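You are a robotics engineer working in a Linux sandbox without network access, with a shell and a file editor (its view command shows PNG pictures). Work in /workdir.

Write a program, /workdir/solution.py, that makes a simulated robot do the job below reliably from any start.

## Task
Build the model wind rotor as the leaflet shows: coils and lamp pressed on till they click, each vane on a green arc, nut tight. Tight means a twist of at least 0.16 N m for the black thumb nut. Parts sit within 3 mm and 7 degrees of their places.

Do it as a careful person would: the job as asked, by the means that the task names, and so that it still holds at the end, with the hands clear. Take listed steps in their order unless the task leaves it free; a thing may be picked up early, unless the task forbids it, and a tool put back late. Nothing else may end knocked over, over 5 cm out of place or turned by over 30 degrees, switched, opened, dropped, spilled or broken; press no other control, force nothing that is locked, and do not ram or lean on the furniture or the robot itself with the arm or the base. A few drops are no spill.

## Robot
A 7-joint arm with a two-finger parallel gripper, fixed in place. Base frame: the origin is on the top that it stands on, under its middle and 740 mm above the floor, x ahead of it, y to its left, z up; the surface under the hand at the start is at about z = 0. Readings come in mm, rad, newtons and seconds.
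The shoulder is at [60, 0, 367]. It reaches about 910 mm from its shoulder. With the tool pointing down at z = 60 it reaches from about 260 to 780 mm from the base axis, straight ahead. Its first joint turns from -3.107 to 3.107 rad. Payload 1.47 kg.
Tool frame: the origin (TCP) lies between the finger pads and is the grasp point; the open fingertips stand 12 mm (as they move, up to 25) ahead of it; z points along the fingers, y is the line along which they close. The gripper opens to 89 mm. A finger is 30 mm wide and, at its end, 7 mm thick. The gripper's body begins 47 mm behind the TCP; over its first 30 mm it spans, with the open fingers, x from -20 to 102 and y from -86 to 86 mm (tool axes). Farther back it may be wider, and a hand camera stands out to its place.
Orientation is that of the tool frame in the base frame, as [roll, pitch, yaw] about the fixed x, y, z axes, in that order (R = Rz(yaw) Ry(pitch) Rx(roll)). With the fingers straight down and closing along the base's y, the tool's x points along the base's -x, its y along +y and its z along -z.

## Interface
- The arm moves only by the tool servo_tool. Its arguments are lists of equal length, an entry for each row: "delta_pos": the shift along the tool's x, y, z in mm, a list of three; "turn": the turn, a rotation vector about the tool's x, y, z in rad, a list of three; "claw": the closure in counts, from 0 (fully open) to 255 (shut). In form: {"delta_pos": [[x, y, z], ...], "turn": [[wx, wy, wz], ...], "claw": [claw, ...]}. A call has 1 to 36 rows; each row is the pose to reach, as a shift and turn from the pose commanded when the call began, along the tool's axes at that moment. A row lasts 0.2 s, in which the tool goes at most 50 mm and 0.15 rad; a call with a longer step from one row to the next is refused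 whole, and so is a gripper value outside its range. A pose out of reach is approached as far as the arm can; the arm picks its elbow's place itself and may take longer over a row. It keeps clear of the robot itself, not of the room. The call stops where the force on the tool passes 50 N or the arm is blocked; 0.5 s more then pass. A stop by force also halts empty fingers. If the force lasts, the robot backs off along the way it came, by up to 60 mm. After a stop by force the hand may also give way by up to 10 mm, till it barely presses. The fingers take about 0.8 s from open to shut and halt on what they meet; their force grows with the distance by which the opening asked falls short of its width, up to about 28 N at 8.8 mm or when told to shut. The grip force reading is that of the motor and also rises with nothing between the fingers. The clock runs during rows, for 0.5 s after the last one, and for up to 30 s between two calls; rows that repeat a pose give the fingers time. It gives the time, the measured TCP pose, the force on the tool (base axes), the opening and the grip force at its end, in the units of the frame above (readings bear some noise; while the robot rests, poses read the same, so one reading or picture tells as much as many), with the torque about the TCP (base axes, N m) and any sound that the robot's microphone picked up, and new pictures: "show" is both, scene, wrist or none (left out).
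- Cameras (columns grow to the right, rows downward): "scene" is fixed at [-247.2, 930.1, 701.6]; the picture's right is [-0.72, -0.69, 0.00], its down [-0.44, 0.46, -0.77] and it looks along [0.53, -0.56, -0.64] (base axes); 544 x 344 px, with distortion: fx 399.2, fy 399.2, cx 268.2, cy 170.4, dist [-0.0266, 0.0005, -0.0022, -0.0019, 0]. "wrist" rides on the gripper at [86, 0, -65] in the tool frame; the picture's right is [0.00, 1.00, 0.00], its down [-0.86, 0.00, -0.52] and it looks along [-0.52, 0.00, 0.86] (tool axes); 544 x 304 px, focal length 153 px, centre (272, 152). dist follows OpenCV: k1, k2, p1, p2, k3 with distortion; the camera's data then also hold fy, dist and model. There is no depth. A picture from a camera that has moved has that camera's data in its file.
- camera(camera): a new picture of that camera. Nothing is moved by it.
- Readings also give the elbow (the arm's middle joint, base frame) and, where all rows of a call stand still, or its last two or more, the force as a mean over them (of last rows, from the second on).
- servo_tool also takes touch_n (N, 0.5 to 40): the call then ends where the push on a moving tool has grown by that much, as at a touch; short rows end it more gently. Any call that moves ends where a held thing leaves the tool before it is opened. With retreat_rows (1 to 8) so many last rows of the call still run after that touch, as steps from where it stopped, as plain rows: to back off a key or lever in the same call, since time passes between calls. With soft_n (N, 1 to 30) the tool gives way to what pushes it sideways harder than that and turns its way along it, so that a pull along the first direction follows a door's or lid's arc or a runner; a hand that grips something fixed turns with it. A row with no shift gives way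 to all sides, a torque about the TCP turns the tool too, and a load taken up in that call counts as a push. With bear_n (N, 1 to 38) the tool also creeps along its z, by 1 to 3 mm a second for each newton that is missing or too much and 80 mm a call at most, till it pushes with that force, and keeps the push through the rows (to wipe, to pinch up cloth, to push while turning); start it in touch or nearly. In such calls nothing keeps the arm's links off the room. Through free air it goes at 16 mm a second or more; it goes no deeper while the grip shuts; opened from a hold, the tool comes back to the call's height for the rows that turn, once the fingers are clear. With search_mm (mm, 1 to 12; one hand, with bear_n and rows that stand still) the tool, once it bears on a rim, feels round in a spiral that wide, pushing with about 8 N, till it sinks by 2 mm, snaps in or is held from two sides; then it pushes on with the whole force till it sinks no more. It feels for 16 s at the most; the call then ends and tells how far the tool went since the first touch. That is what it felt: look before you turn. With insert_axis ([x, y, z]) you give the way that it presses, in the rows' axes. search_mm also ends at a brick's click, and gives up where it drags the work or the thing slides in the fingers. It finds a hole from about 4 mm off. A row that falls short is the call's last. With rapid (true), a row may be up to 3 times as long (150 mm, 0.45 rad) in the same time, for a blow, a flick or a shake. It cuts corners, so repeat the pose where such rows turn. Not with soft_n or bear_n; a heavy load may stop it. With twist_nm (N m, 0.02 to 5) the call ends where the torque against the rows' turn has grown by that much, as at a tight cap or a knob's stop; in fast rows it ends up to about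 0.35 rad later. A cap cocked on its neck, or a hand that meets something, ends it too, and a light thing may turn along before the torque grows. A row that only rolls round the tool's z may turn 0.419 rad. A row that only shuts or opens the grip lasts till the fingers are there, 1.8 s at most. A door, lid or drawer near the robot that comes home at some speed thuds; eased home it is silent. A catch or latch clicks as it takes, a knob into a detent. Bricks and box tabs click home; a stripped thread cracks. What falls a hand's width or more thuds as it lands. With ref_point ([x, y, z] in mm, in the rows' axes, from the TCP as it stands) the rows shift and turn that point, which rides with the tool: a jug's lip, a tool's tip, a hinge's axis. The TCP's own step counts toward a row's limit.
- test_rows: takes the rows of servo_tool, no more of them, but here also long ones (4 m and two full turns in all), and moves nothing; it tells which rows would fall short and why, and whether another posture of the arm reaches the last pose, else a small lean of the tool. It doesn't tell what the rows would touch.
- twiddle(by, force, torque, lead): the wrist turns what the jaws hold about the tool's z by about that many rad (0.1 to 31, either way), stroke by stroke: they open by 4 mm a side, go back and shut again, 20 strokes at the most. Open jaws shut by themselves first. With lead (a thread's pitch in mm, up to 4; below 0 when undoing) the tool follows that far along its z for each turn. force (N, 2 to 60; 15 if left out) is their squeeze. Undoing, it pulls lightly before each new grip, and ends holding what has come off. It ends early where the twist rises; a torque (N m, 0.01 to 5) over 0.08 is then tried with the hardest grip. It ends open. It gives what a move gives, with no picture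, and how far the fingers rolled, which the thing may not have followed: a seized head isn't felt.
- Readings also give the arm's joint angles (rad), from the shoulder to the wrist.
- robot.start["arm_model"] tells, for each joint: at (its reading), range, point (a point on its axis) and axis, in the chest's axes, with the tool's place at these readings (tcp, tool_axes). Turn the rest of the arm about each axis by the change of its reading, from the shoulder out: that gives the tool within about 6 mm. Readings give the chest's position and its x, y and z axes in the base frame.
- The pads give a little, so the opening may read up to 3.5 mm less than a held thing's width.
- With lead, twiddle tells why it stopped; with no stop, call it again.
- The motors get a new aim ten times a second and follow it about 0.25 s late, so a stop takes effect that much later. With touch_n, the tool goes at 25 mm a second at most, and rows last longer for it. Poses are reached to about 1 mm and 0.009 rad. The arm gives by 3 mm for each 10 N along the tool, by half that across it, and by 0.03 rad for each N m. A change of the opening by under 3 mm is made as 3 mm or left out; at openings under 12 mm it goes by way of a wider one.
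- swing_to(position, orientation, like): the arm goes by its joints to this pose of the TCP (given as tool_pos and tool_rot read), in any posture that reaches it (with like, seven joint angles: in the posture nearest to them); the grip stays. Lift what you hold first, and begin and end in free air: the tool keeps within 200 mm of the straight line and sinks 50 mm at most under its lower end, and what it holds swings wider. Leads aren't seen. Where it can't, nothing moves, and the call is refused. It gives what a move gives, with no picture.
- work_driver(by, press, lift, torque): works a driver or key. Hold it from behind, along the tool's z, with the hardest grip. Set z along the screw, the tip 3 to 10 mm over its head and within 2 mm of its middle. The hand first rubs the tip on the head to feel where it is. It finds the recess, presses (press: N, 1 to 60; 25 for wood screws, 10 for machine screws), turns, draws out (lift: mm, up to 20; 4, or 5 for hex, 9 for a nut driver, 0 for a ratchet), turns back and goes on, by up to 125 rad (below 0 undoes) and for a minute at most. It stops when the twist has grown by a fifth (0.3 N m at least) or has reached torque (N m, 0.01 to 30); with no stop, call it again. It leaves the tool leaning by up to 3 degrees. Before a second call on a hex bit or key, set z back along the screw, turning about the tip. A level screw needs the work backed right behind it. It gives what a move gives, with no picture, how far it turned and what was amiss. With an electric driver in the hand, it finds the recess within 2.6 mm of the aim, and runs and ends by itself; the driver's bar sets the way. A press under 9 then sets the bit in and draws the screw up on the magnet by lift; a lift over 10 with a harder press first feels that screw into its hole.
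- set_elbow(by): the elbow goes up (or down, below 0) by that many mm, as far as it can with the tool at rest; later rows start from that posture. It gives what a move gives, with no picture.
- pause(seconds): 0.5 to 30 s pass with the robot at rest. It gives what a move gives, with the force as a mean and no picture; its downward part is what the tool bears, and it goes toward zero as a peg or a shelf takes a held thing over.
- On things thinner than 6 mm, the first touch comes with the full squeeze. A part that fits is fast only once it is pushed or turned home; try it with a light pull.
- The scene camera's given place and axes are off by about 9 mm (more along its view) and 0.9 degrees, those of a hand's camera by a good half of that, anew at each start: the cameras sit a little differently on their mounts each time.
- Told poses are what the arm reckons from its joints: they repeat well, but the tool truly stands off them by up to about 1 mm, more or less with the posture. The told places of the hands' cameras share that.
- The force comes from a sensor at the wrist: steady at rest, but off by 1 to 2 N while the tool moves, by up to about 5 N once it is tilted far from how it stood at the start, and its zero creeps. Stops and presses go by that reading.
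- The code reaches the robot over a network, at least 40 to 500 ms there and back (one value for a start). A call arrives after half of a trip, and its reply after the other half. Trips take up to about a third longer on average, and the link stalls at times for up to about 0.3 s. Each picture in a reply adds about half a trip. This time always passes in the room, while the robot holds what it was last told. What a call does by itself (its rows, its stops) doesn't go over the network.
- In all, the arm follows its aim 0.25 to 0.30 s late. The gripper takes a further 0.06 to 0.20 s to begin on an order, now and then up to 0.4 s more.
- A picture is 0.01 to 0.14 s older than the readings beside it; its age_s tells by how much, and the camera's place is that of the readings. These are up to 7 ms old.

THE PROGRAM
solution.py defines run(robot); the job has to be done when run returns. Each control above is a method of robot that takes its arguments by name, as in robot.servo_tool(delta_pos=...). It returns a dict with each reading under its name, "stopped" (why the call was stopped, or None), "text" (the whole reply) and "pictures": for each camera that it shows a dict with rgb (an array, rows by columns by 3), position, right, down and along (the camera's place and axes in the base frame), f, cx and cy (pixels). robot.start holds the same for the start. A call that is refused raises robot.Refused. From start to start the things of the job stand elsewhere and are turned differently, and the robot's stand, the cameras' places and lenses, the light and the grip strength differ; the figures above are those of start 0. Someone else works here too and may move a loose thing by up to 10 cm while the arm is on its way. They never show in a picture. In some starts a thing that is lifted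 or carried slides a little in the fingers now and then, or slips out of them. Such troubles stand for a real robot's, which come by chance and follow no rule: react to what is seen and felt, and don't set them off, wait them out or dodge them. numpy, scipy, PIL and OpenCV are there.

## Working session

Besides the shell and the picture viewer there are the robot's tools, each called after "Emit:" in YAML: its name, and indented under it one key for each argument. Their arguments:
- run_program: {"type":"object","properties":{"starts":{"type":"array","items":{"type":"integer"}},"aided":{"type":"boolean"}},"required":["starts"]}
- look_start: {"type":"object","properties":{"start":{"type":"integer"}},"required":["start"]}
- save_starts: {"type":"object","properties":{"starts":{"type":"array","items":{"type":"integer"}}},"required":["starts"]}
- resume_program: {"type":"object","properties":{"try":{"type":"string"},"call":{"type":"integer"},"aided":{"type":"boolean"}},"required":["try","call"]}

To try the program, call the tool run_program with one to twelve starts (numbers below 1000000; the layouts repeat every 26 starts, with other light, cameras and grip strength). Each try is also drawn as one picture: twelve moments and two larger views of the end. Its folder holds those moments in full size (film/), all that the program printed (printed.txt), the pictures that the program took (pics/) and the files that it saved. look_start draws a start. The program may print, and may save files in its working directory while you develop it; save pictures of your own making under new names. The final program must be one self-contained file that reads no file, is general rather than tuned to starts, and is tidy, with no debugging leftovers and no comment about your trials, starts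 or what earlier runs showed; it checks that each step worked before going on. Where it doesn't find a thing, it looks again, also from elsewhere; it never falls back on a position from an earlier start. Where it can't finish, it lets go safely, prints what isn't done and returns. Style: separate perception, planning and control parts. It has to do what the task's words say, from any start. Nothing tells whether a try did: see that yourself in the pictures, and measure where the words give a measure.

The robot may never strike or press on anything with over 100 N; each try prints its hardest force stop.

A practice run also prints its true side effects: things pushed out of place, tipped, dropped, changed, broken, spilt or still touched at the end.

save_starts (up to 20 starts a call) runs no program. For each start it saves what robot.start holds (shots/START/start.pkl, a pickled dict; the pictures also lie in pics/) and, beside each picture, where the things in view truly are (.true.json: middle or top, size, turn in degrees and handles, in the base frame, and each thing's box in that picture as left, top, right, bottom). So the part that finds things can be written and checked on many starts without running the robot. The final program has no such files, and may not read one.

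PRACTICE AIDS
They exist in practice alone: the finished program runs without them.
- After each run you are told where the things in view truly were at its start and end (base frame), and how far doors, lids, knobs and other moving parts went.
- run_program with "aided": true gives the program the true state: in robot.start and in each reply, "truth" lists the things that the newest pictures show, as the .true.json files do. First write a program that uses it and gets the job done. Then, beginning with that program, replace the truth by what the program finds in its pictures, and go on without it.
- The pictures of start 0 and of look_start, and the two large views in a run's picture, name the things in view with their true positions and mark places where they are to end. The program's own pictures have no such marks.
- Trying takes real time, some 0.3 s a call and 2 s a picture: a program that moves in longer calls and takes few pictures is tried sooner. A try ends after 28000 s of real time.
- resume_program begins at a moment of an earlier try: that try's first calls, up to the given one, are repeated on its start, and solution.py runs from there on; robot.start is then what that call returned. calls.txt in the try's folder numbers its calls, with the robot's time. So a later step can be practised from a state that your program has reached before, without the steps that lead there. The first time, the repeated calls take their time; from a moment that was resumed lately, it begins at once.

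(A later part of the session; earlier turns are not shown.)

```bash
cd /workdir && cat src/d_qgrips.py
```

```text
# ======================================================================================
# Planning: grips, places and viewpoints
# ======================================================================================

PLAY = 10  # how much wider than a part the fingers open


class Grip:
    """The tool's pose in an upright part's frame, given by how far out and up a corner of the fingertips lies."""

    def __init__(self, width, lean, out, up, corner=15, side=0, cost=0.0, roll=0, aside=0):
        axes = tool_down((0, 0, 0), side * DEG, lean * DEG)
        self.pose = shifted(axes, heading(side * DEG) * out + EY * aside + EZ * up - carry(axes, (corner, 0, finger_tip(width))))
        self.pose, self.width, self.cost = self.pose @ spin(EZ * roll * DEG), width, cost


class Grasp:
    """A way to take a thing: a grip, from which the tool may be skewed as far as the shutting fingers put right."""

    def __init__(self, thing, grip, pose, skew):
        self.thing, self.grip, self.cost = thing, grip, grip.cost + 4 * abs(skew) + abs((pose @ grip.pose)[2, 1])
        self.opening = grip.width / math.cos(skew) + 30 * abs(math.tan(skew)) + PLAY
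        self.hold = inverse(thing.pose) @ turned(pose @ grip.pose, EZ * skew, carry(pose @ grip.pose, EZ * 20))
        self.held = inverse(grip.pose)

    @property
    def pose(self):
        return self.thing.pose @ self.hold

    def above(self, distance):
        """The pose from which the open fingers come down on both sides of the thing."""
        return shifted(self.pose, unit(EZ - self.pose[:3, 1] * self.pose[2, 1]) * distance)


def chord_grips(leans, ups, rolls=(0, 12, -12, 25, -25)):
    """Grips on a vane's two posts, also with the pads turned about its length."""
    return [Grip(2 * (POST * math.cos(turn * DEG) + POST_RADIUS), lean, -depth - POST * abs(math.sin(turn * DEG)), up, -15, side + turn,
                 abs(lean - leans[0][0]) / 40 + 1.5 / depth + abs(up - ups[0]) / 60 + (turn / 20) ** 2, roll)
            for lean, roll in leans for depth in (8, 3, 1.3) for up in ups for side in (90, -90) for turn in rolls]


CHORD_GRIPS = chord_grips([(45, 0), (32, 0), (56, 0), (54, 180)], (22, 33, 10))
TOP_GRIPS = [Grip(20, lean, -9 * math.tan(lean * DEG), VANE_END - 18, 0, side, abs(abs(lean) - 12) / 60 + side / 400,
                  aside=(VANE_APEX - POST_RADIUS) / 2) for lean in (12, -12, 0, 20, -20) for side in (0, 180)]
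END_GRIPS = [Grip(2 * VANE_END, 90, 0, 0, 0, 90 + turn, 0.9 + abs(turn) / 200, roll, 5.5 + 15 * abs(math.sin(turn * DEG)))
             for turn in range(-60, 61, 15) for roll in (90, -90)]
GRIPS = {LAMP: [Grip(21, 0, 15, 4), Grip(21, 18, 15, 1, cost=0.1)]
         + [Grip(21, lean, out + less, -3, cost=abs(lean - 35) / 60 + less / 6 + 0.2, roll=roll)
            for lean, out, roll in ((35, 16, 0), (45, 13, 0), (55, 9, 0), (54, 9, 180)) for less in (0, 2, 4)],
         COIL: [Grip(26, 20, 12, 2), Grip(26, 33, 14, 2, cost=0.2)],
         BEARING: [Grip(22, 33, 14, 5)], DISC: [Grip(22, 33, 15, 10.5)], WHITE_PLATE: [Grip(32, 33, 15, 7.5)],
         TUBE: [Grip(18, 33, 16, 40), Grip(18, 45, 14, 40, cost=0.4)], VANE: TOP_GRIPS,
         GREEN_PLATE: [Grip(28, lean, 15, 8, side=side, cost=lean / 30) for lean in (0, 10) for side in range(0, 90, 15)],
         COLLAR: [Grip(22, 0, 15, 2), Grip(22, 10, 13, 1.5, cost=0.3)], NUT: [Grip(30, 0, 15, 3)]}
PRESSING = [Grip(0, 0, 15, 0), Grip(0, 20, 0, 0, cost=0.2), Grip(0, 33, 0, 0, cost=0.5)]
LEANS = list(itertools.product((0, 20, 35, 50), (0, 180)))
PULLING = [Grip(0, lean, 0, 0, cost=abs(lean - 20) / 60, roll=roll) for lean, roll in LEANS]


def vane_probes(spread, count):
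    """Offsets at which to try a vane's pins, the likeliest first, given how far it may be off along, across and in degrees."""
    grid = itertools.product(np.arange(-6, 7, 1.5), np.arange(-3, 4, 1.5), range(-8, 9, 4))
    return [flat_pose((x, y, 0), twist * DEG) for x, y, twist in sorted(grid, key=lambda off: norm(np.divide(off, spread)))[:count]]


CHORD_PROBES, TOP_PROBES = vane_probes((0.6, 1.1, 3.3), 17), vane_probes((2.2, 0.75, 1.5), 19)
PLATE_PROBES = [spin(EZ * twist * DEG) for twist in (0, 1.2, -1.2, 2.4, -2.4, 3.6, -3.6, 4.8, -4.8)]


@functools.lru_cache(maxsize=None)
def standing_grips(shape):
    """Grips with which a part can be stood on a free place, however it stands or lies now."""
    if shape is VANE:
        return CHORD_GRIPS
    usual = GRIPS[shape][0]
    up = carry(usual.pose, (15, 0, finger_tip(usual.width)))[2]
    grips = [Grip(usual.width, lean, min(15, 0.5 * (shape.height - up) / math.tan(lean * DEG + 0.01)), up, cost=lean / 60, roll=roll)
             for lean, roll in LEANS]
    for lean, roll in itertools.product((35, 45, 55), (0, 180)) if shape.radius < 16 else ():
        out = 30 * math.cos(lean * DEG) + 1.5 - shape.radius
        up = min(8, shape.height / 2 - 1) - out * math.tan(lean * DEG)
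        grips.append(Grip(usual.width, lean, out, up, cost=1 + abs(lean - 45) / 40, roll=roll))
    return grips


@functools.lru_cache(maxsize=None)
def laying_grips(shape):
    """Grips with which a part that lies can be laid on a free place."""
    if shape is VANE:
        leans = [(90, 0), (90, 180), (72, 0), (72, 180), (40, 180)]
        return CHORD_GRIPS + END_GRIPS + chord_grips(leans, (15, 40, 60), (0, 12, -12, 25, -25, 38, -38))
    across = [Grip(GRIPS[shape][0].width, 90 - lean, -depth, shape.height / 2 + up - lean / 5, -15, 0, lean / 60 + 2 / depth, roll)
              for lean, roll in LEANS for depth in (shape.radius - 2.5, 3) for up in (15, 6)]
    lengthwise = [Grip(shape.height, 90, -depth, shape.height / 2, 0, 0, 0.3 + abs(aside) / 20 + 0.5 / depth, roll, aside)
                  for roll in (90, -90) for aside in (0, 6, -6, 10, -10) for depth in (shape.radius - 3, 0.5)]
    return across + lengthwise


def alike(thing):
    """The poses at which a thing looks and fits as it does at its own."""
    if thing.shape is VANE:
        return [thing.pose, thing.pose @ spin(EY * math.pi)]
    if thing.shape in SLABS:
        return [thing.pose @ turn for turn in turns(4)]
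    poses = [thing.pose]
    if thing.shape is not LAMP:
        poses.append(thing.pose @ make_pose(EZ * thing.shape.height, rotation(EX * math.pi)))
    if thing.upright:
        return [pose @ turn for pose in poses for turn in turns(24) if pose[2, 2] > 0]
    return [make_pose(place_of(pose), axes_from(pose[:3, 2], EZ)) @ spin(EZ * roll * DEG)
            for pose in poses for roll in (0, 14, -14, 28, -28)]


def effort(scene, poses, opening, ignore=()):
    """How tight and awkward these poses are for the hand and the arm; infinite where they won't do."""
    total = 0.0
    for pose in poses:
        room = scene.clearance(pose, opening, None, 20, ignore)
        if room < 0.3:
            return math.inf
        total += 3 / (room + 1) - 3 / 21 + strain(posture(pose))
    return total / len(poses) + sum(max(np.divide(difference(poses[0], mishap), (170, 0.45))) < 1 for mishap in scene.mishaps)


def best_first(options, effort_of):
    """Yields the items of (cost, item) pairs by cost plus effort, and works an effort out only when it matters."""
    heap = sorted((cost, k, False, item) for k, (cost, item) in enumerate(options))
    while heap and heap[0][0] < math.inf:
        cost, k, whole, item = heapq.heappop(heap)
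        if whole:
            yield item
        else:
            heapq.heappush(heap, (cost + effort_of(item), k, True, item))


class Goal:
    """Seats on an anchor, how high above them a part first meets a pin or a hole, and how high it is let go."""

    def __init__(self, anchor, seats, rise, drop=0.0):
        self.anchor, self.seats, self.rise, self.drop = anchor, seats, rise, drop

    def seat_of(self, thing, slack=0):
        """The pose of the seat on which the thing has come down, if any."""
        height = {GREEN_PLATE: 0.8, VANE: 3.2}.get(thing.shape, 7.5)
        for pose in (self.anchor.pose @ seat for seat in self.seats):
            off = thing.middle - carry(pose, thing.shape.middle)
            if thing.upright and norm(off[:2]) < 3.5 + slack and -6 - slack < off[2] < height + slack:
                return pose
        return None

    def ranked(self, scene, load, opening):
        """Yields (effort, seat) for the seats that the load can be brought to, the best first."""
        def total(k):
            efforts[k] = effort(scene, column(ends[k], heights), opening)
            return efforts[k]

        heights, efforts = np.linspace(self.drop, self.rise + 10, 3 + int(self.rise / 30)), {}
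        ends = [self.anchor.pose @ seat @ inverse(load.pose) for seat in self.seats]
        postures = [posture(shifted(end, EZ * self.drop)) for end in ends]
        for k in best_first([(strain(joints), k) for k, joints in enumerate(postures) if joints is not None], total):
            if scene.is_open(shifted(ends[k], EZ * heights[-1]), opening, load):
                yield efforts[k], self.seats[k]

    def effort(self, scene, shape, grip):
        """The least effort of bringing a part in this grip to a seat."""
        return next(self.ranked(scene, Thing(shape, inverse(grip.pose)), grip.width + PLAY), [math.inf])[0]


def all_grasps(thing, grips, most_skew):
    return [Grasp(thing, grip, pose, skew * DEG) for pose in alike(thing) for grip in grips
            if (pose @ grip.pose)[2, 2] < -0.3
            for skew in ([0] if thing.upright or grip.width > WIDEST - 2 * PLAY else range(-most_skew, most_skew + 1, 13))]


def taking_effort(scene, grasp):
    taking = effort(scene, [grasp.above(distance) for distance in (0.7, 8, 25, 50)], grasp.opening, [grasp.thing])
    shutting = np.arange(grasp.grip.width, grasp.opening - 3, 12) if taking < math.inf else ()
    return taking if all(scene.is_free([grasp.above(0.7)], opening, None, 0.3, [grasp.thing]) for opening in shutting) else math.inf


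def grasps(scene, things, grips, goal, most_skew, most_cost=math.inf):
    """Yields the grasps with which one of the things can be brought to the goal, the best first."""
    @functools.lru_cache(maxsize=None)
    def placing(thing, grip):
        return goal.effort(scene.without(thing), thing.shape, grip)

    def total(grasp):
        taking = taking_effort(scene, grasp)
        return taking + placing(grasp.thing, grasp.grip) if taking < math.inf else taking

    options = [(grasp.cost, grasp) for thing in things if not scene.covers(thing)
               for grasp in all_grasps(thing, grips, most_skew) if grasp.cost < most_cost]
    return (grasp for grasp in itertools.islice(best_first(options, total), 30) if scene.is_open(grasp.above(45), grasp.opening))


def stopover(scene, shape, anchor, seats, grips, rise, drop):
    """A goal made of those seats that are free and from which one of the grips takes the part again."""
    def serves(thing):
        return (scene.room(thing, 5, scene.all(TABLE, VANE_BOARD, DISC_BOARD)) >= 5
                and any(taking_effort(scene, grasp) < 2.5 + len(scene.mishaps) for grasp in all_grasps(thing, grips, 0)))

    return Goal(anchor, [seat for seat in seats if serves(Thing(shape, anchor.pose @ seat))], rise, drop)


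def crowding(scene, points, spared=None):
    """How hemmed in these places are: about 1 where the hand just has room."""
    total = 0
    for thing in scene.things[1:]:
        is_board = thing.shape in (VANE_BOARD, DISC_BOARD)
        room = np.min([solid.distance(carry(inverse(thing.pose), points)) for solid in thing.shape.solids[is_board:]], 0)
        total += (min(130, 45 + thing.top[2] * (not is_board)) / room.clip(1)) ** 4 * (thing is not spared)
    return total


def remoteness(points):
    return abs(apart(points, SHOULDER) - 430) / 120


def free_spots(scene, near):
    """The three handiest flat places with room round them, among the things on the table."""
    grid = np.array([(x, y, 0.0) for x, y in itertools.product(*(range(low, high, 15) for low, high in zip(*WORKSPACE)))])
    known = Delaunay(np.concatenate([thing.points[:, :2] for thing in scene.all(STAND, VANE_BOARD, DISC_BOARD)]))
    grid = grid[known.find_simplex(grid[:, :2]) >= 0]
    grid[:, 2] = scene.floor(grid)
    bother = apart(grid, near) / 400 + remoteness(grid) ** 2 + crowding(scene, grid) + 100 * (grid[:, 2] > BOARD_TOP + 1)
    spots = []
    for _ in range(3):
        spots.append(make_pose(grid[bother.argmin()]))
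        bother[apart(grid, place_of(spots[-1])) < 60] = math.inf
    return spots


def pulls(scene, thing):
    """Yields (pose of the shut fingers on the thing, corner, shift) for sliding it to a handier place, the best first."""
    def bother(shift):
        return remoteness(thing.middle + shift) ** 3 + crowding(scene, thing.middle + shift, thing) ** 0.5

    def slides(start, end):
        way = steps(shifted(thing.pose, start + EZ), shifted(thing.pose, end + EZ), 3, 1)
        return all(Thing(thing.shape, pose).gap(other, 0.1) > least for pose in way for other, least in gaps.items())

    def ways(ends):
        for shift in ends:
            yield from itertools.islice(((corner, shift) for corner in corners if slides(corner, shift)), 1)

    def frees(way):
        moved = Thing(thing.shape, shifted(thing.pose, way[1]))
        return any(taking_effort(rest, grasp) < 1.5 for grasp in all_grasps(moved, sure, 0))

    rest, axis = scene.without(thing), azimuth(thing.pose[:3, 2])
    sure = [grip for grip in {*standing_grips(thing.shape), *laying_grips(thing.shape)} if grip.cost < 0.9]
    gaps = {other: thing.gap(other, 0.1) - 0.7 for other in rest.things[1:] if other.shape is not BACKDROP}
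    corners = [corner for corner in np.outer((0, 25, -25, 38, -38, 50, -50), heading(axis))
               if remoteness(thing.middle + corner) < remoteness(thing.middle) + 0.1 and slides(0, corner)]
    shifts = [heading(axis + angle) * length for angle in np.arange(0, 360, 5) * DEG for length in (12, 25, 50, 100, 130)]
    crests = [thing.top + thing.pose[:3, 2] * along for along in ((0, 28, -28) if thing.shape is VANE else [0])]
    touches = [(finger.cost, make_pose(crest) @ turn @ finger.pose) for finger in PULLING for turn in turns(24) for crest in crests]
    freeing = filter(frees, ways(sorted(shifts, key=lambda shift: bother(shift) / bother(0) + norm(shift) / 150)))
    better = ways(shift for shift in sorted(shifts, key=bother) if bother(shift) < 0.9 * bother(0))
    for corner, shift in itertools.chain(itertools.islice(freeing, 12), itertools.islice(better, 12)):
        def trouble(pose):
            way = [shifted(pose, point) for point in np.linspace(corner, shift, 4)]
            return effort(scene, column(pose, (0, -4, 30)) + way, 0, [thing])

        ahead = [(cost - carry(pose, EZ * finger_tip(0)) @ unit(shift) / 60, pose) for cost, pose in touches]
        yield from ((pose, corner, shift) for pose in itertools.islice(best_first(ahead, trouble), 2))


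def detours(scene, things, goal=None):
    """Yields (things, grips, stopover, most skew) for bringing one of the things to where it stands, or lies, better."""
    shape, spots = things[0].shape, free_spots(scene, things[0].middle)
    onward = [grip for grip in GRIPS[shape] if not goal or goal.effort(scene.without(*things), shape, grip) < math.inf]
    if shape is VANE:
        stand = stopover(scene, shape, scene.all(VANE_BOARD)[0], HOLDER_SEATS, onward, PIN_LENGTH, 0)
    else:
        stand = stopover(scene, shape, scene.table, [spot @ turn for spot in spots for turn in turns(12)], onward, 9, 9)
    yield things, standing_grips(shape), stand, 0 if shape is VANE else 13
    lying = [thing for thing in things if not thing.upright]
    if lying:
        as_now = shifted(lying[0].pose, -at_height(lying[0].middle, lying[0].points[:, 2].min()))
        seats = [spot @ turn @ pose for spot in spots for turn in turns(8) for pose in lying_poses(shape) + alike(Thing(shape, as_now))[:2]]
        handy = sorted(standing_grips(shape), key=lambda grip: grip.cost)[:20]
        yield lying, laying_grips(shape), stopover(scene, shape, scene.table, seats, handy, 6, 6), 13 if shape is VANE else 26


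def turnings(scene, goal):
    """Yields (grasp on a built vane, angle) for turning the rotor, if the goal's seats on it are hard to reach as it stands."""
    def motion(angle):
        return turned(np.eye(4), EZ * angle, goal.anchor.middle)

    def placing(angle):
        scene.shift(goal.anchor, motion(angle))
        least = min(grip.cost + goal.effort(scene, VANE, grip) for grip in TOP_GRIPS)
        scene.shift(goal.anchor, motion(-angle))
        return least

    def turning(option):
        grasp, angle = option
        way = [motion(angle * share) @ grasp.above(height) for share in (1 / 3, 2 / 3, 1) for height in (0, 50)]
        return taking_effort(scene, grasp) + effort(scene, way, grasp.opening, scene.built(VANE))

    now = placing(0)
    after = {angle: placing(angle) for angle in np.array([30, -30, 60, -60, 90, -90]) * DEG if now > 1.5}
    options = [(least + abs(angle) / 3 + grasp.cost, (grasp, angle)) for angle, least in after.items() if least + 1 < now
               for vane in scene.built(VANE) for grasp in all_grasps(vane, TOP_GRIPS, 0)]
    return best_first(options, turning)


def viewpoints(point, height, offset, joints):
    """Yields tool poses that high above the point and that far beside it, the handiest first."""
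    def bother(pose):
        angles = posture(pose)
        return math.inf if angles is None else strain(angles) + 0.3 * abs(angles[6] - joints[6])

    outward, options = azimuth(point - SHOULDER), []
    for side, lean in itertools.product(outward + np.arange(-150, 151, 30) * DEG, np.array([0, 15, 30, 45, -20, -35]) * DEG):
        pose = tool_down(point + EZ * height - heading(side) * offset, side)
        options.append((3 * abs(lean), turned(pose, heading(outward - math.pi / 2) * lean, point)))
    return best_first(options, bother)
```

```bash
cd /workdir && cat src/d_planning.py | sed -n 60,208p; sed -n '/^class Thing/,/^[A-Z]/p' src/b_parts.py
```

```text
    return flat_pose(position, side) @ spin(EY * lean) @ spin(EX * math.pi)


def high_posture(joints, radius):
    """A posture with the tool high up and pointing down, and the first and the last joint as in these."""
    raised = posture(tool_down(at_height(SHOULDER + EX * radius, CEILING), 0))
    return np.concatenate([joints[:1], raised[1:6], joints[6:]])


def strain(joints):
    """How awkward a posture is: 0 at ease, about 1 near a limit."""
    elbow = max(0, 1.1 - joints[3]) + 4 * max(0, joints[3] - 2.95) + 3 * (joints[3] > FOLDED)
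    return elbow + (joints[4] / 1.3) ** 4 + 3 * max(0, 0.35 - abs(joints[5])) + (joints[6] / 2.9) ** 8


class Scene:
    """What is known to stand on the table, and the tool's poses at which something went wrong."""

    def __init__(self):
        self.table, self.stand = Thing(TABLE, np.eye(4)), Thing(STAND, np.eye(4))
        self.things, self.mishaps = [self.table, self.stand], []

    def all(self, *shapes):
        return [thing for thing in self.things if thing.shape in shapes]

    def loose(self, *shapes):
        return [thing for thing in self.all(*shapes) if not thing.carrier]

    def built(self, *shapes):
        return [thing for thing in self.all(*shapes) if thing.carrier]

    def without(self, *things):
        rest = Scene()
        rest.things, rest.mishaps = [thing for thing in self.things if thing not in things], self.mishaps
        return rest

    def screens(self, thing):
        """The things that may hide this one."""
        return [other for other in self.things if other is not thing and other.shape not in (TABLE, BACKDROP, VANE_BOARD, DISC_BOARD)
                and apart(other.middle, thing.middle) < other.shape.size + thing.shape.size + 80]

    def shift(self, thing, motion):
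        """Moves a thing and all that is built on it."""
        thing.pose = motion @ thing.pose
        for rider in self.things:
            if rider.carrier is thing:
                self.shift(rider, motion)

    def drag(self, board, motion):
        """Moves a board or the base, and all that lies on it or is built on it."""
        for thing in self.loose(*GRIPS):
            if thing.gap(board, 3) < 3:
                thing.pose, thing.views = motion @ thing.pose if self.floor(thing.middle) else thing.pose, []
        self.shift(board, motion)

    def floor(self, points):
        """The height of the topmost flat face under each point."""
        heights = np.zeros(np.shape(points)[:-1])
        for slab in self.all(*SLABS):
            inside = slab.shape.solids[0].distance(carry(inverse(slab.pose), points) * [1, 1, 0] + EZ) < 0
            heights = np.maximum(heights, inside * (slab.pose[2, 3] + SLABS[slab.shape]))
        return heights

    def is_taken(self, thing):
        """Whether something known fills the place where this part is thought to be."""
        return (thing.points[:, 2].min() < -7 or any(thing.gap(other, 1) < -3 for other in self.all(BACKDROP))
                or any(thing.gap(other, 1) < -3 - 3 * (other.shape in SLABS) or norm(thing.middle - other.middle) < 8
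                       for other in self.screens(thing) if other.shape is not BASE))

    def rest(self, thing):
        """Raises a thing that was seen to reach into what it lies on."""
        if not thing.level and not (thing.shape is VANE and thing.upright):
            depth = -min(thing.gap(floor, 0.1) for floor in self.all(TABLE, VANE_BOARD, DISC_BOARD))
            thing.pose = shifted(thing.pose, EZ * depth)

    def covers(self, thing):
        """Whether another loose thing lies on this one."""
        lifted = [Thing(thing.shape, shifted(thing.pose, EZ * height)) for height in (6, 12, 18)]
        return any(other.middle[2] > thing.middle[2] and min(body.gap(other, 1) for body in lifted) < -0.8
                   for other in self.screens(thing) if not other.upright)

    def room(self, body, limit, ignore=()):
        for thing in self.things:
            if limit > 0 and thing not in ignore:
                limit = body.gap(thing, limit)
        return limit

    def clearance(self, pose, opening, load=None, limit=30.0, ignore=(), joints=None):
        """The free room round the hand, the arm and a load, which is a thing posed in the tool's frame."""
        joints = posture(pose) if joints is None else joints
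        if joints is None:
            return -math.inf
        limit = self.room(Thing(hand_shape(round(opening)), pose), limit, ignore)
        if load:
            limit = self.room(Thing(load.shape, pose @ load.pose), limit, ignore)
        balls = arm_chain(joints)[0]
        for thing in self.things:
            if thing.pose[2, 3] + thing.shape.height > 100:
                room = thing.shape.distance(carry(inverse(thing.pose), balls), 90) - ARM_RADIUS
                limit = min(limit, 4 * room + 10 if thing.shape is BACKDROP else room)  # the backdrop has its own margin
        return limit

    def is_free(self, poses, opening, load, margin, ignore=()):
        return all(self.clearance(pose, opening, load, margin, ignore) >= margin for pose in poses)

    def exits(self, pose, opening, load=None):
        """Ways into free room as (corner, end): straight up or, failing that, first aside."""
        margin = np.clip(self.clearance(pose, opening, load) - 1, 0.1, 5)
        for aside in SIDESTEPS:
            ends = [shifted(pose, aside)]
            if not self.is_free(steps(pose, ends[0], 18, 1), opening, load, margin):
                continue
            while ends[-1][2, 3] < CEILING - 5:
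                above = shifted(ends[-1], EZ * min(45, CEILING - ends[-1][2, 3]))
                if not self.is_free(steps(ends[-1], above, 23, 1), opening, load, margin):
                    break
                ends.append(above)
            found = [(ends[0], end) for end in ends if self.is_free([end], opening, load, ROUTE_MARGIN)]
            if found:
                return found
        return []

    def route(self, start, goal, opening, load=None):
        """The lowest free way as (way out, legs by the joints, way in), or None."""
        def leg(first, last):
            joints = np.linspace(first, last, 2 + int(norm((last - first) * [1.5, 1.5, 1, 1, 1, 1, 0.6]) / 0.11))
            return [arm_chain(angles)[1] for angles in joints[1:]]

        pairs = sorted(itertools.product(self.exits(start, opening, load), self.exits(goal, opening, load)),
                       key=lambda pair: sum(end[2, 3] ** 2 for _, end in pair))
        for stops, radius in [((), 0)] + list(itertools.product(([0.5], [0, 1]), (380, 300, 460))):
            for way_out, way_in in pairs:
                first, last = posture(way_out[1]), posture(way_in[1])
                postures = [first] + [high_posture(first + (last - first) * share, radius) for share in stops] + [last]
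                legs = [leg(*ends) for ends in zip(postures, postures[1:])]
                legs[-1][-1] = way_in[1]
                if self.is_free(sum(legs, []), opening, load, ROUTE_MARGIN):
                    return way_out, legs, way_in
        return None

    def way_back(self, joints, opening, load=None):
        """Free postures that lead from an unusual posture to a usual one high up; none if there is no such way."""
        outward = azimuth(place_of(arm_chain(joints)[1]) - SHOULDER) * np.eye(7)[0]
        ways = [np.linspace(joints, high_posture(outward, radius), 17)[1:] for radius in (380, 460, 300)]
        return next((way for way in ways if all(self.clearance(arm_chain(angles)[1], opening, load, joints=angles) > 10 for angles in way)), [])

    def is_open(self, pose, opening, load=None):
        """Whether a way leads from the pose to high above the table."""
        return self.route(pose, arm_chain(high_posture(posture(pose), 300))[1], opening, load) is not None
class Thing:
    """A shape at a pose. Once it is built in, it has a carrier; once it is looked at closely, views and their credit."""

    def __init__(self, shape, pose):
        self.shape, self.pose, self.carrier, self.views, self.credit = shape, pose, None, [], 0.0

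    @property
    def points(self):
        return carry(self.pose, self.shape.points)

    @property
    def top(self):
        return at_height(self.middle, self.points[:, 2].max())

    @property
    def level(self):
        return abs(self.pose[2, 2]) > 0.9999

    @property
    def levelled(self):
        return turned(self.pose, np.cross(self.pose[:3, 2], EZ) * np.sign(self.pose[2, 2]), self.middle)

    @property
    def middle(self):
        return carry(self.pose, self.shape.middle)

    @property
    def upright(self):
        return abs(self.pose[2, 2]) > 0.9

    def gap(self, other, limit):
        """The least distance to another thing, or the limit if that is less."""
        if math.dist(self.middle, other.middle) > self.shape.size + other.shape.size + limit:
            return limit
        mine = inverse(other.pose) @ self.pose
        limit = other.shape.distance(carry(mine, self.shape.points), limit)
        return self.shape.distance(carry(inverse(mine), other.shape.points), limit) if limit > 0 else limit


def ring(name, radius, height, bore, cue=ANY):
    edges = [circle(radius, height), circle(bore, height, cue=cue), circle(radius, 0), circle(bore, 0),
             Flank((radius, 1), (radius, height - 1))]
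    return Shape(name, [Rod(radius, 0, height)], edges)


def lying_poses(shape):
    """The ways in which a part lies along x, with its middle over the origin."""
    height = (shape.bounds.high - shape.middle)[1]
    return [make_pose(EZ * height, axes_from(EX, x)) @ make_pose(-shape.middle) for x in ((EY, -EY) if shape is VANE else [EZ])]


def plate_holes():
    return [circle(3.15, PLATE, heading(k * math.pi / 2) * (SLOT + s * POST)) for k in range(4) for s in (1, -1)]


def base_shape():
    solids = [Box((-100, -75, 0), (100, 75, BASE_TOP - 2)), Box((-97, -72, 0), (97, 72, BASE_TOP)), Rod(3.8, BASE_TOP, SHAFT_TOP)]
    edges = rectangle(100, 75, BASE_TOP - 2) + [Flank((3.8, BASE_TOP + 3), (3.8, SHAFT_TOP - 3)), circle(3.1, SHAFT_TOP)]
    for pin in COIL_PINS + [LAMP_PIN]:
        solids.append(Rod(3, BASE_TOP, PIN_TOP, pin))
        edges.append(Flank((3.3, BASE_TOP + 1), (3.0, PIN_TOP - 3), pin))
    return Shape("base", solids, edges)


def vane_shapes():
    """Two posts with a pin at each end and a bent wall between them that bulges toward y; and its two ends alone."""
    bend, centre = 19.0, np.array([0, VANE_APEX - 19.0, 0])
    solids = [Box((bend - 2.2, -4, -VANE_END), (bend - 0.3, 4, VANE_END), flat_pose(centre, math.pi / 2 + angle))
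              for angle in np.linspace(-0.87, 0.87, 5)]
    sides, rims, hollows = [Flank((bend, 2 - VANE_END), (bend, VANE_END - 2), centre, GREEN, facing=0.35)], [], []
    wall, around = heading(math.pi / 2 + np.linspace(-1.05, 1.05, 14)), heading(2 * math.pi * shares(10))
    for end in EZ, -EZ:
        rims += [Edge(centre + wall * radius + end * VANE_END, np.cross(EZ, wall), end, GREEN) for radius in (bend, bend - 2)]
        hollows.append(Edge(centre + wall * (bend - 2) + end * VANE_END, np.cross(EZ, wall), -wall, LIGHT))
    for post in (POST * EX, -POST * EX):
        solids += [Rod(POST_RADIUS, -VANE_END, VANE_END, post), Rod(2.5, -VANE_TIP, VANE_TIP, post)]
        sides.append(Flank((POST_RADIUS, 2 - VANE_END), (POST_RADIUS, VANE_END - 2), post, GREEN))
        for s in (1, -1):
            rims.append(Edge(post + around * POST_RADIUS + s * EZ * VANE_END, np.cross(EZ, around), s * EZ, GREEN))
            sides.append(Flank((2.8, s * (VANE_END + 2.2) - 2), (2.8, s * (VANE_END + 2.2) + 2), post, GREEN))
    return Shape("vane", solids, sides + rims), Shape("vane's ends", solids, rims + hollows)


def board_shape(name, holders, pegs):
    x, y = 135, 155.3
    solids = [Box((-x, -y, 0), (x, y, BOARD_TOP))] + [Rod(3.5, BOARD_TOP, 27, peg) for peg in pegs]
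    for s in (1, -1):
        solids += [Box((s * x, -y, 0), (s * (x - 3.8), y, 10)), Box((-x, s * y, 0), (x, s * (y - 3.8), 10))]
    solids += [Box((-28.3, -10.2, -9), (28.3, 22.3, 0), make_pose(holder)) for holder in holders]
    holes = [circle(3.4, holder[2], holder + s * POST * EX, DARK) for holder in holders for s in (1, -1)]
    return Shape(name, solids, rectangle(x, y, 10) + holes)


def leaflet_shapes():
    """A card that leans back from its foot, toward y; and the room round it, the wall and its shelf, to be kept out of."""
    face = make_pose((0, 0, 5.7), rotation(EX * 60.3 * DEG))
    edges = [line(*carry(face, [(s * 211, 5, 0), (s * 211, 150, 0)]), s * EX, LIGHT) for s in (1, -1)]
    edges.append(line(*carry(face, [(-205, 0, 0), (205, 0, 0)]), -EY, LIGHT))
    return (Shape("leaflet", [Box((-211, 0, -6), (211, 301, 0), face)], edges),
            Shape("backdrop", [Box((-222, 10, -60), (222, 312, 8), face), Box((-900, 180, 0), (900, 600, 600)),
                               Box((-900, -165, 672), (900, 600, 900))]))


def finger_tip(opening):
    """How far ahead of the TCP the fingers end."""
    return math.sqrt(55 ** 2 - (min(opening, WIDEST) / 2 - 8.9) ** 2) - 29.5


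@functools.lru_cache(maxsize=None)
def hand_shape(opening, whole=True):
    """The whole hand, or what its own camera sees of it."""
    half, tip = min(opening, WIDEST) / 2, finger_tip(opening)
    solids = [Box((-20, -50, -125), (30, 50, -47))]
    if whole:
        solids += [Rod(44, -250, -125), Box((-58, -19, -117), (-20, 19, -78)), Box((-38, -45, -125), (38, 45, -77)),
                   Box((73, -15, -97), (102, 15, -62)), Box((30, -15, -130), (90, 15, -90))]
    for s in (1, -1):
        solids += [Box((-15, s * half, tip - 10), (15, s * (half + 7), tip)),
                   Box((-15, s * half, tip - 40), (15, s * (half + 13), tip - 10)),
                   Box((-15, s * (half + 2), tip - 58), (15, s * (half + 26), tip - 40)),
                   Box((-15, s * (half + 2), -95), (15, s * (half + 42), tip - 58))]
    return Shape("hand", solids)


WIDEST = 89  # the gripper's opening
```

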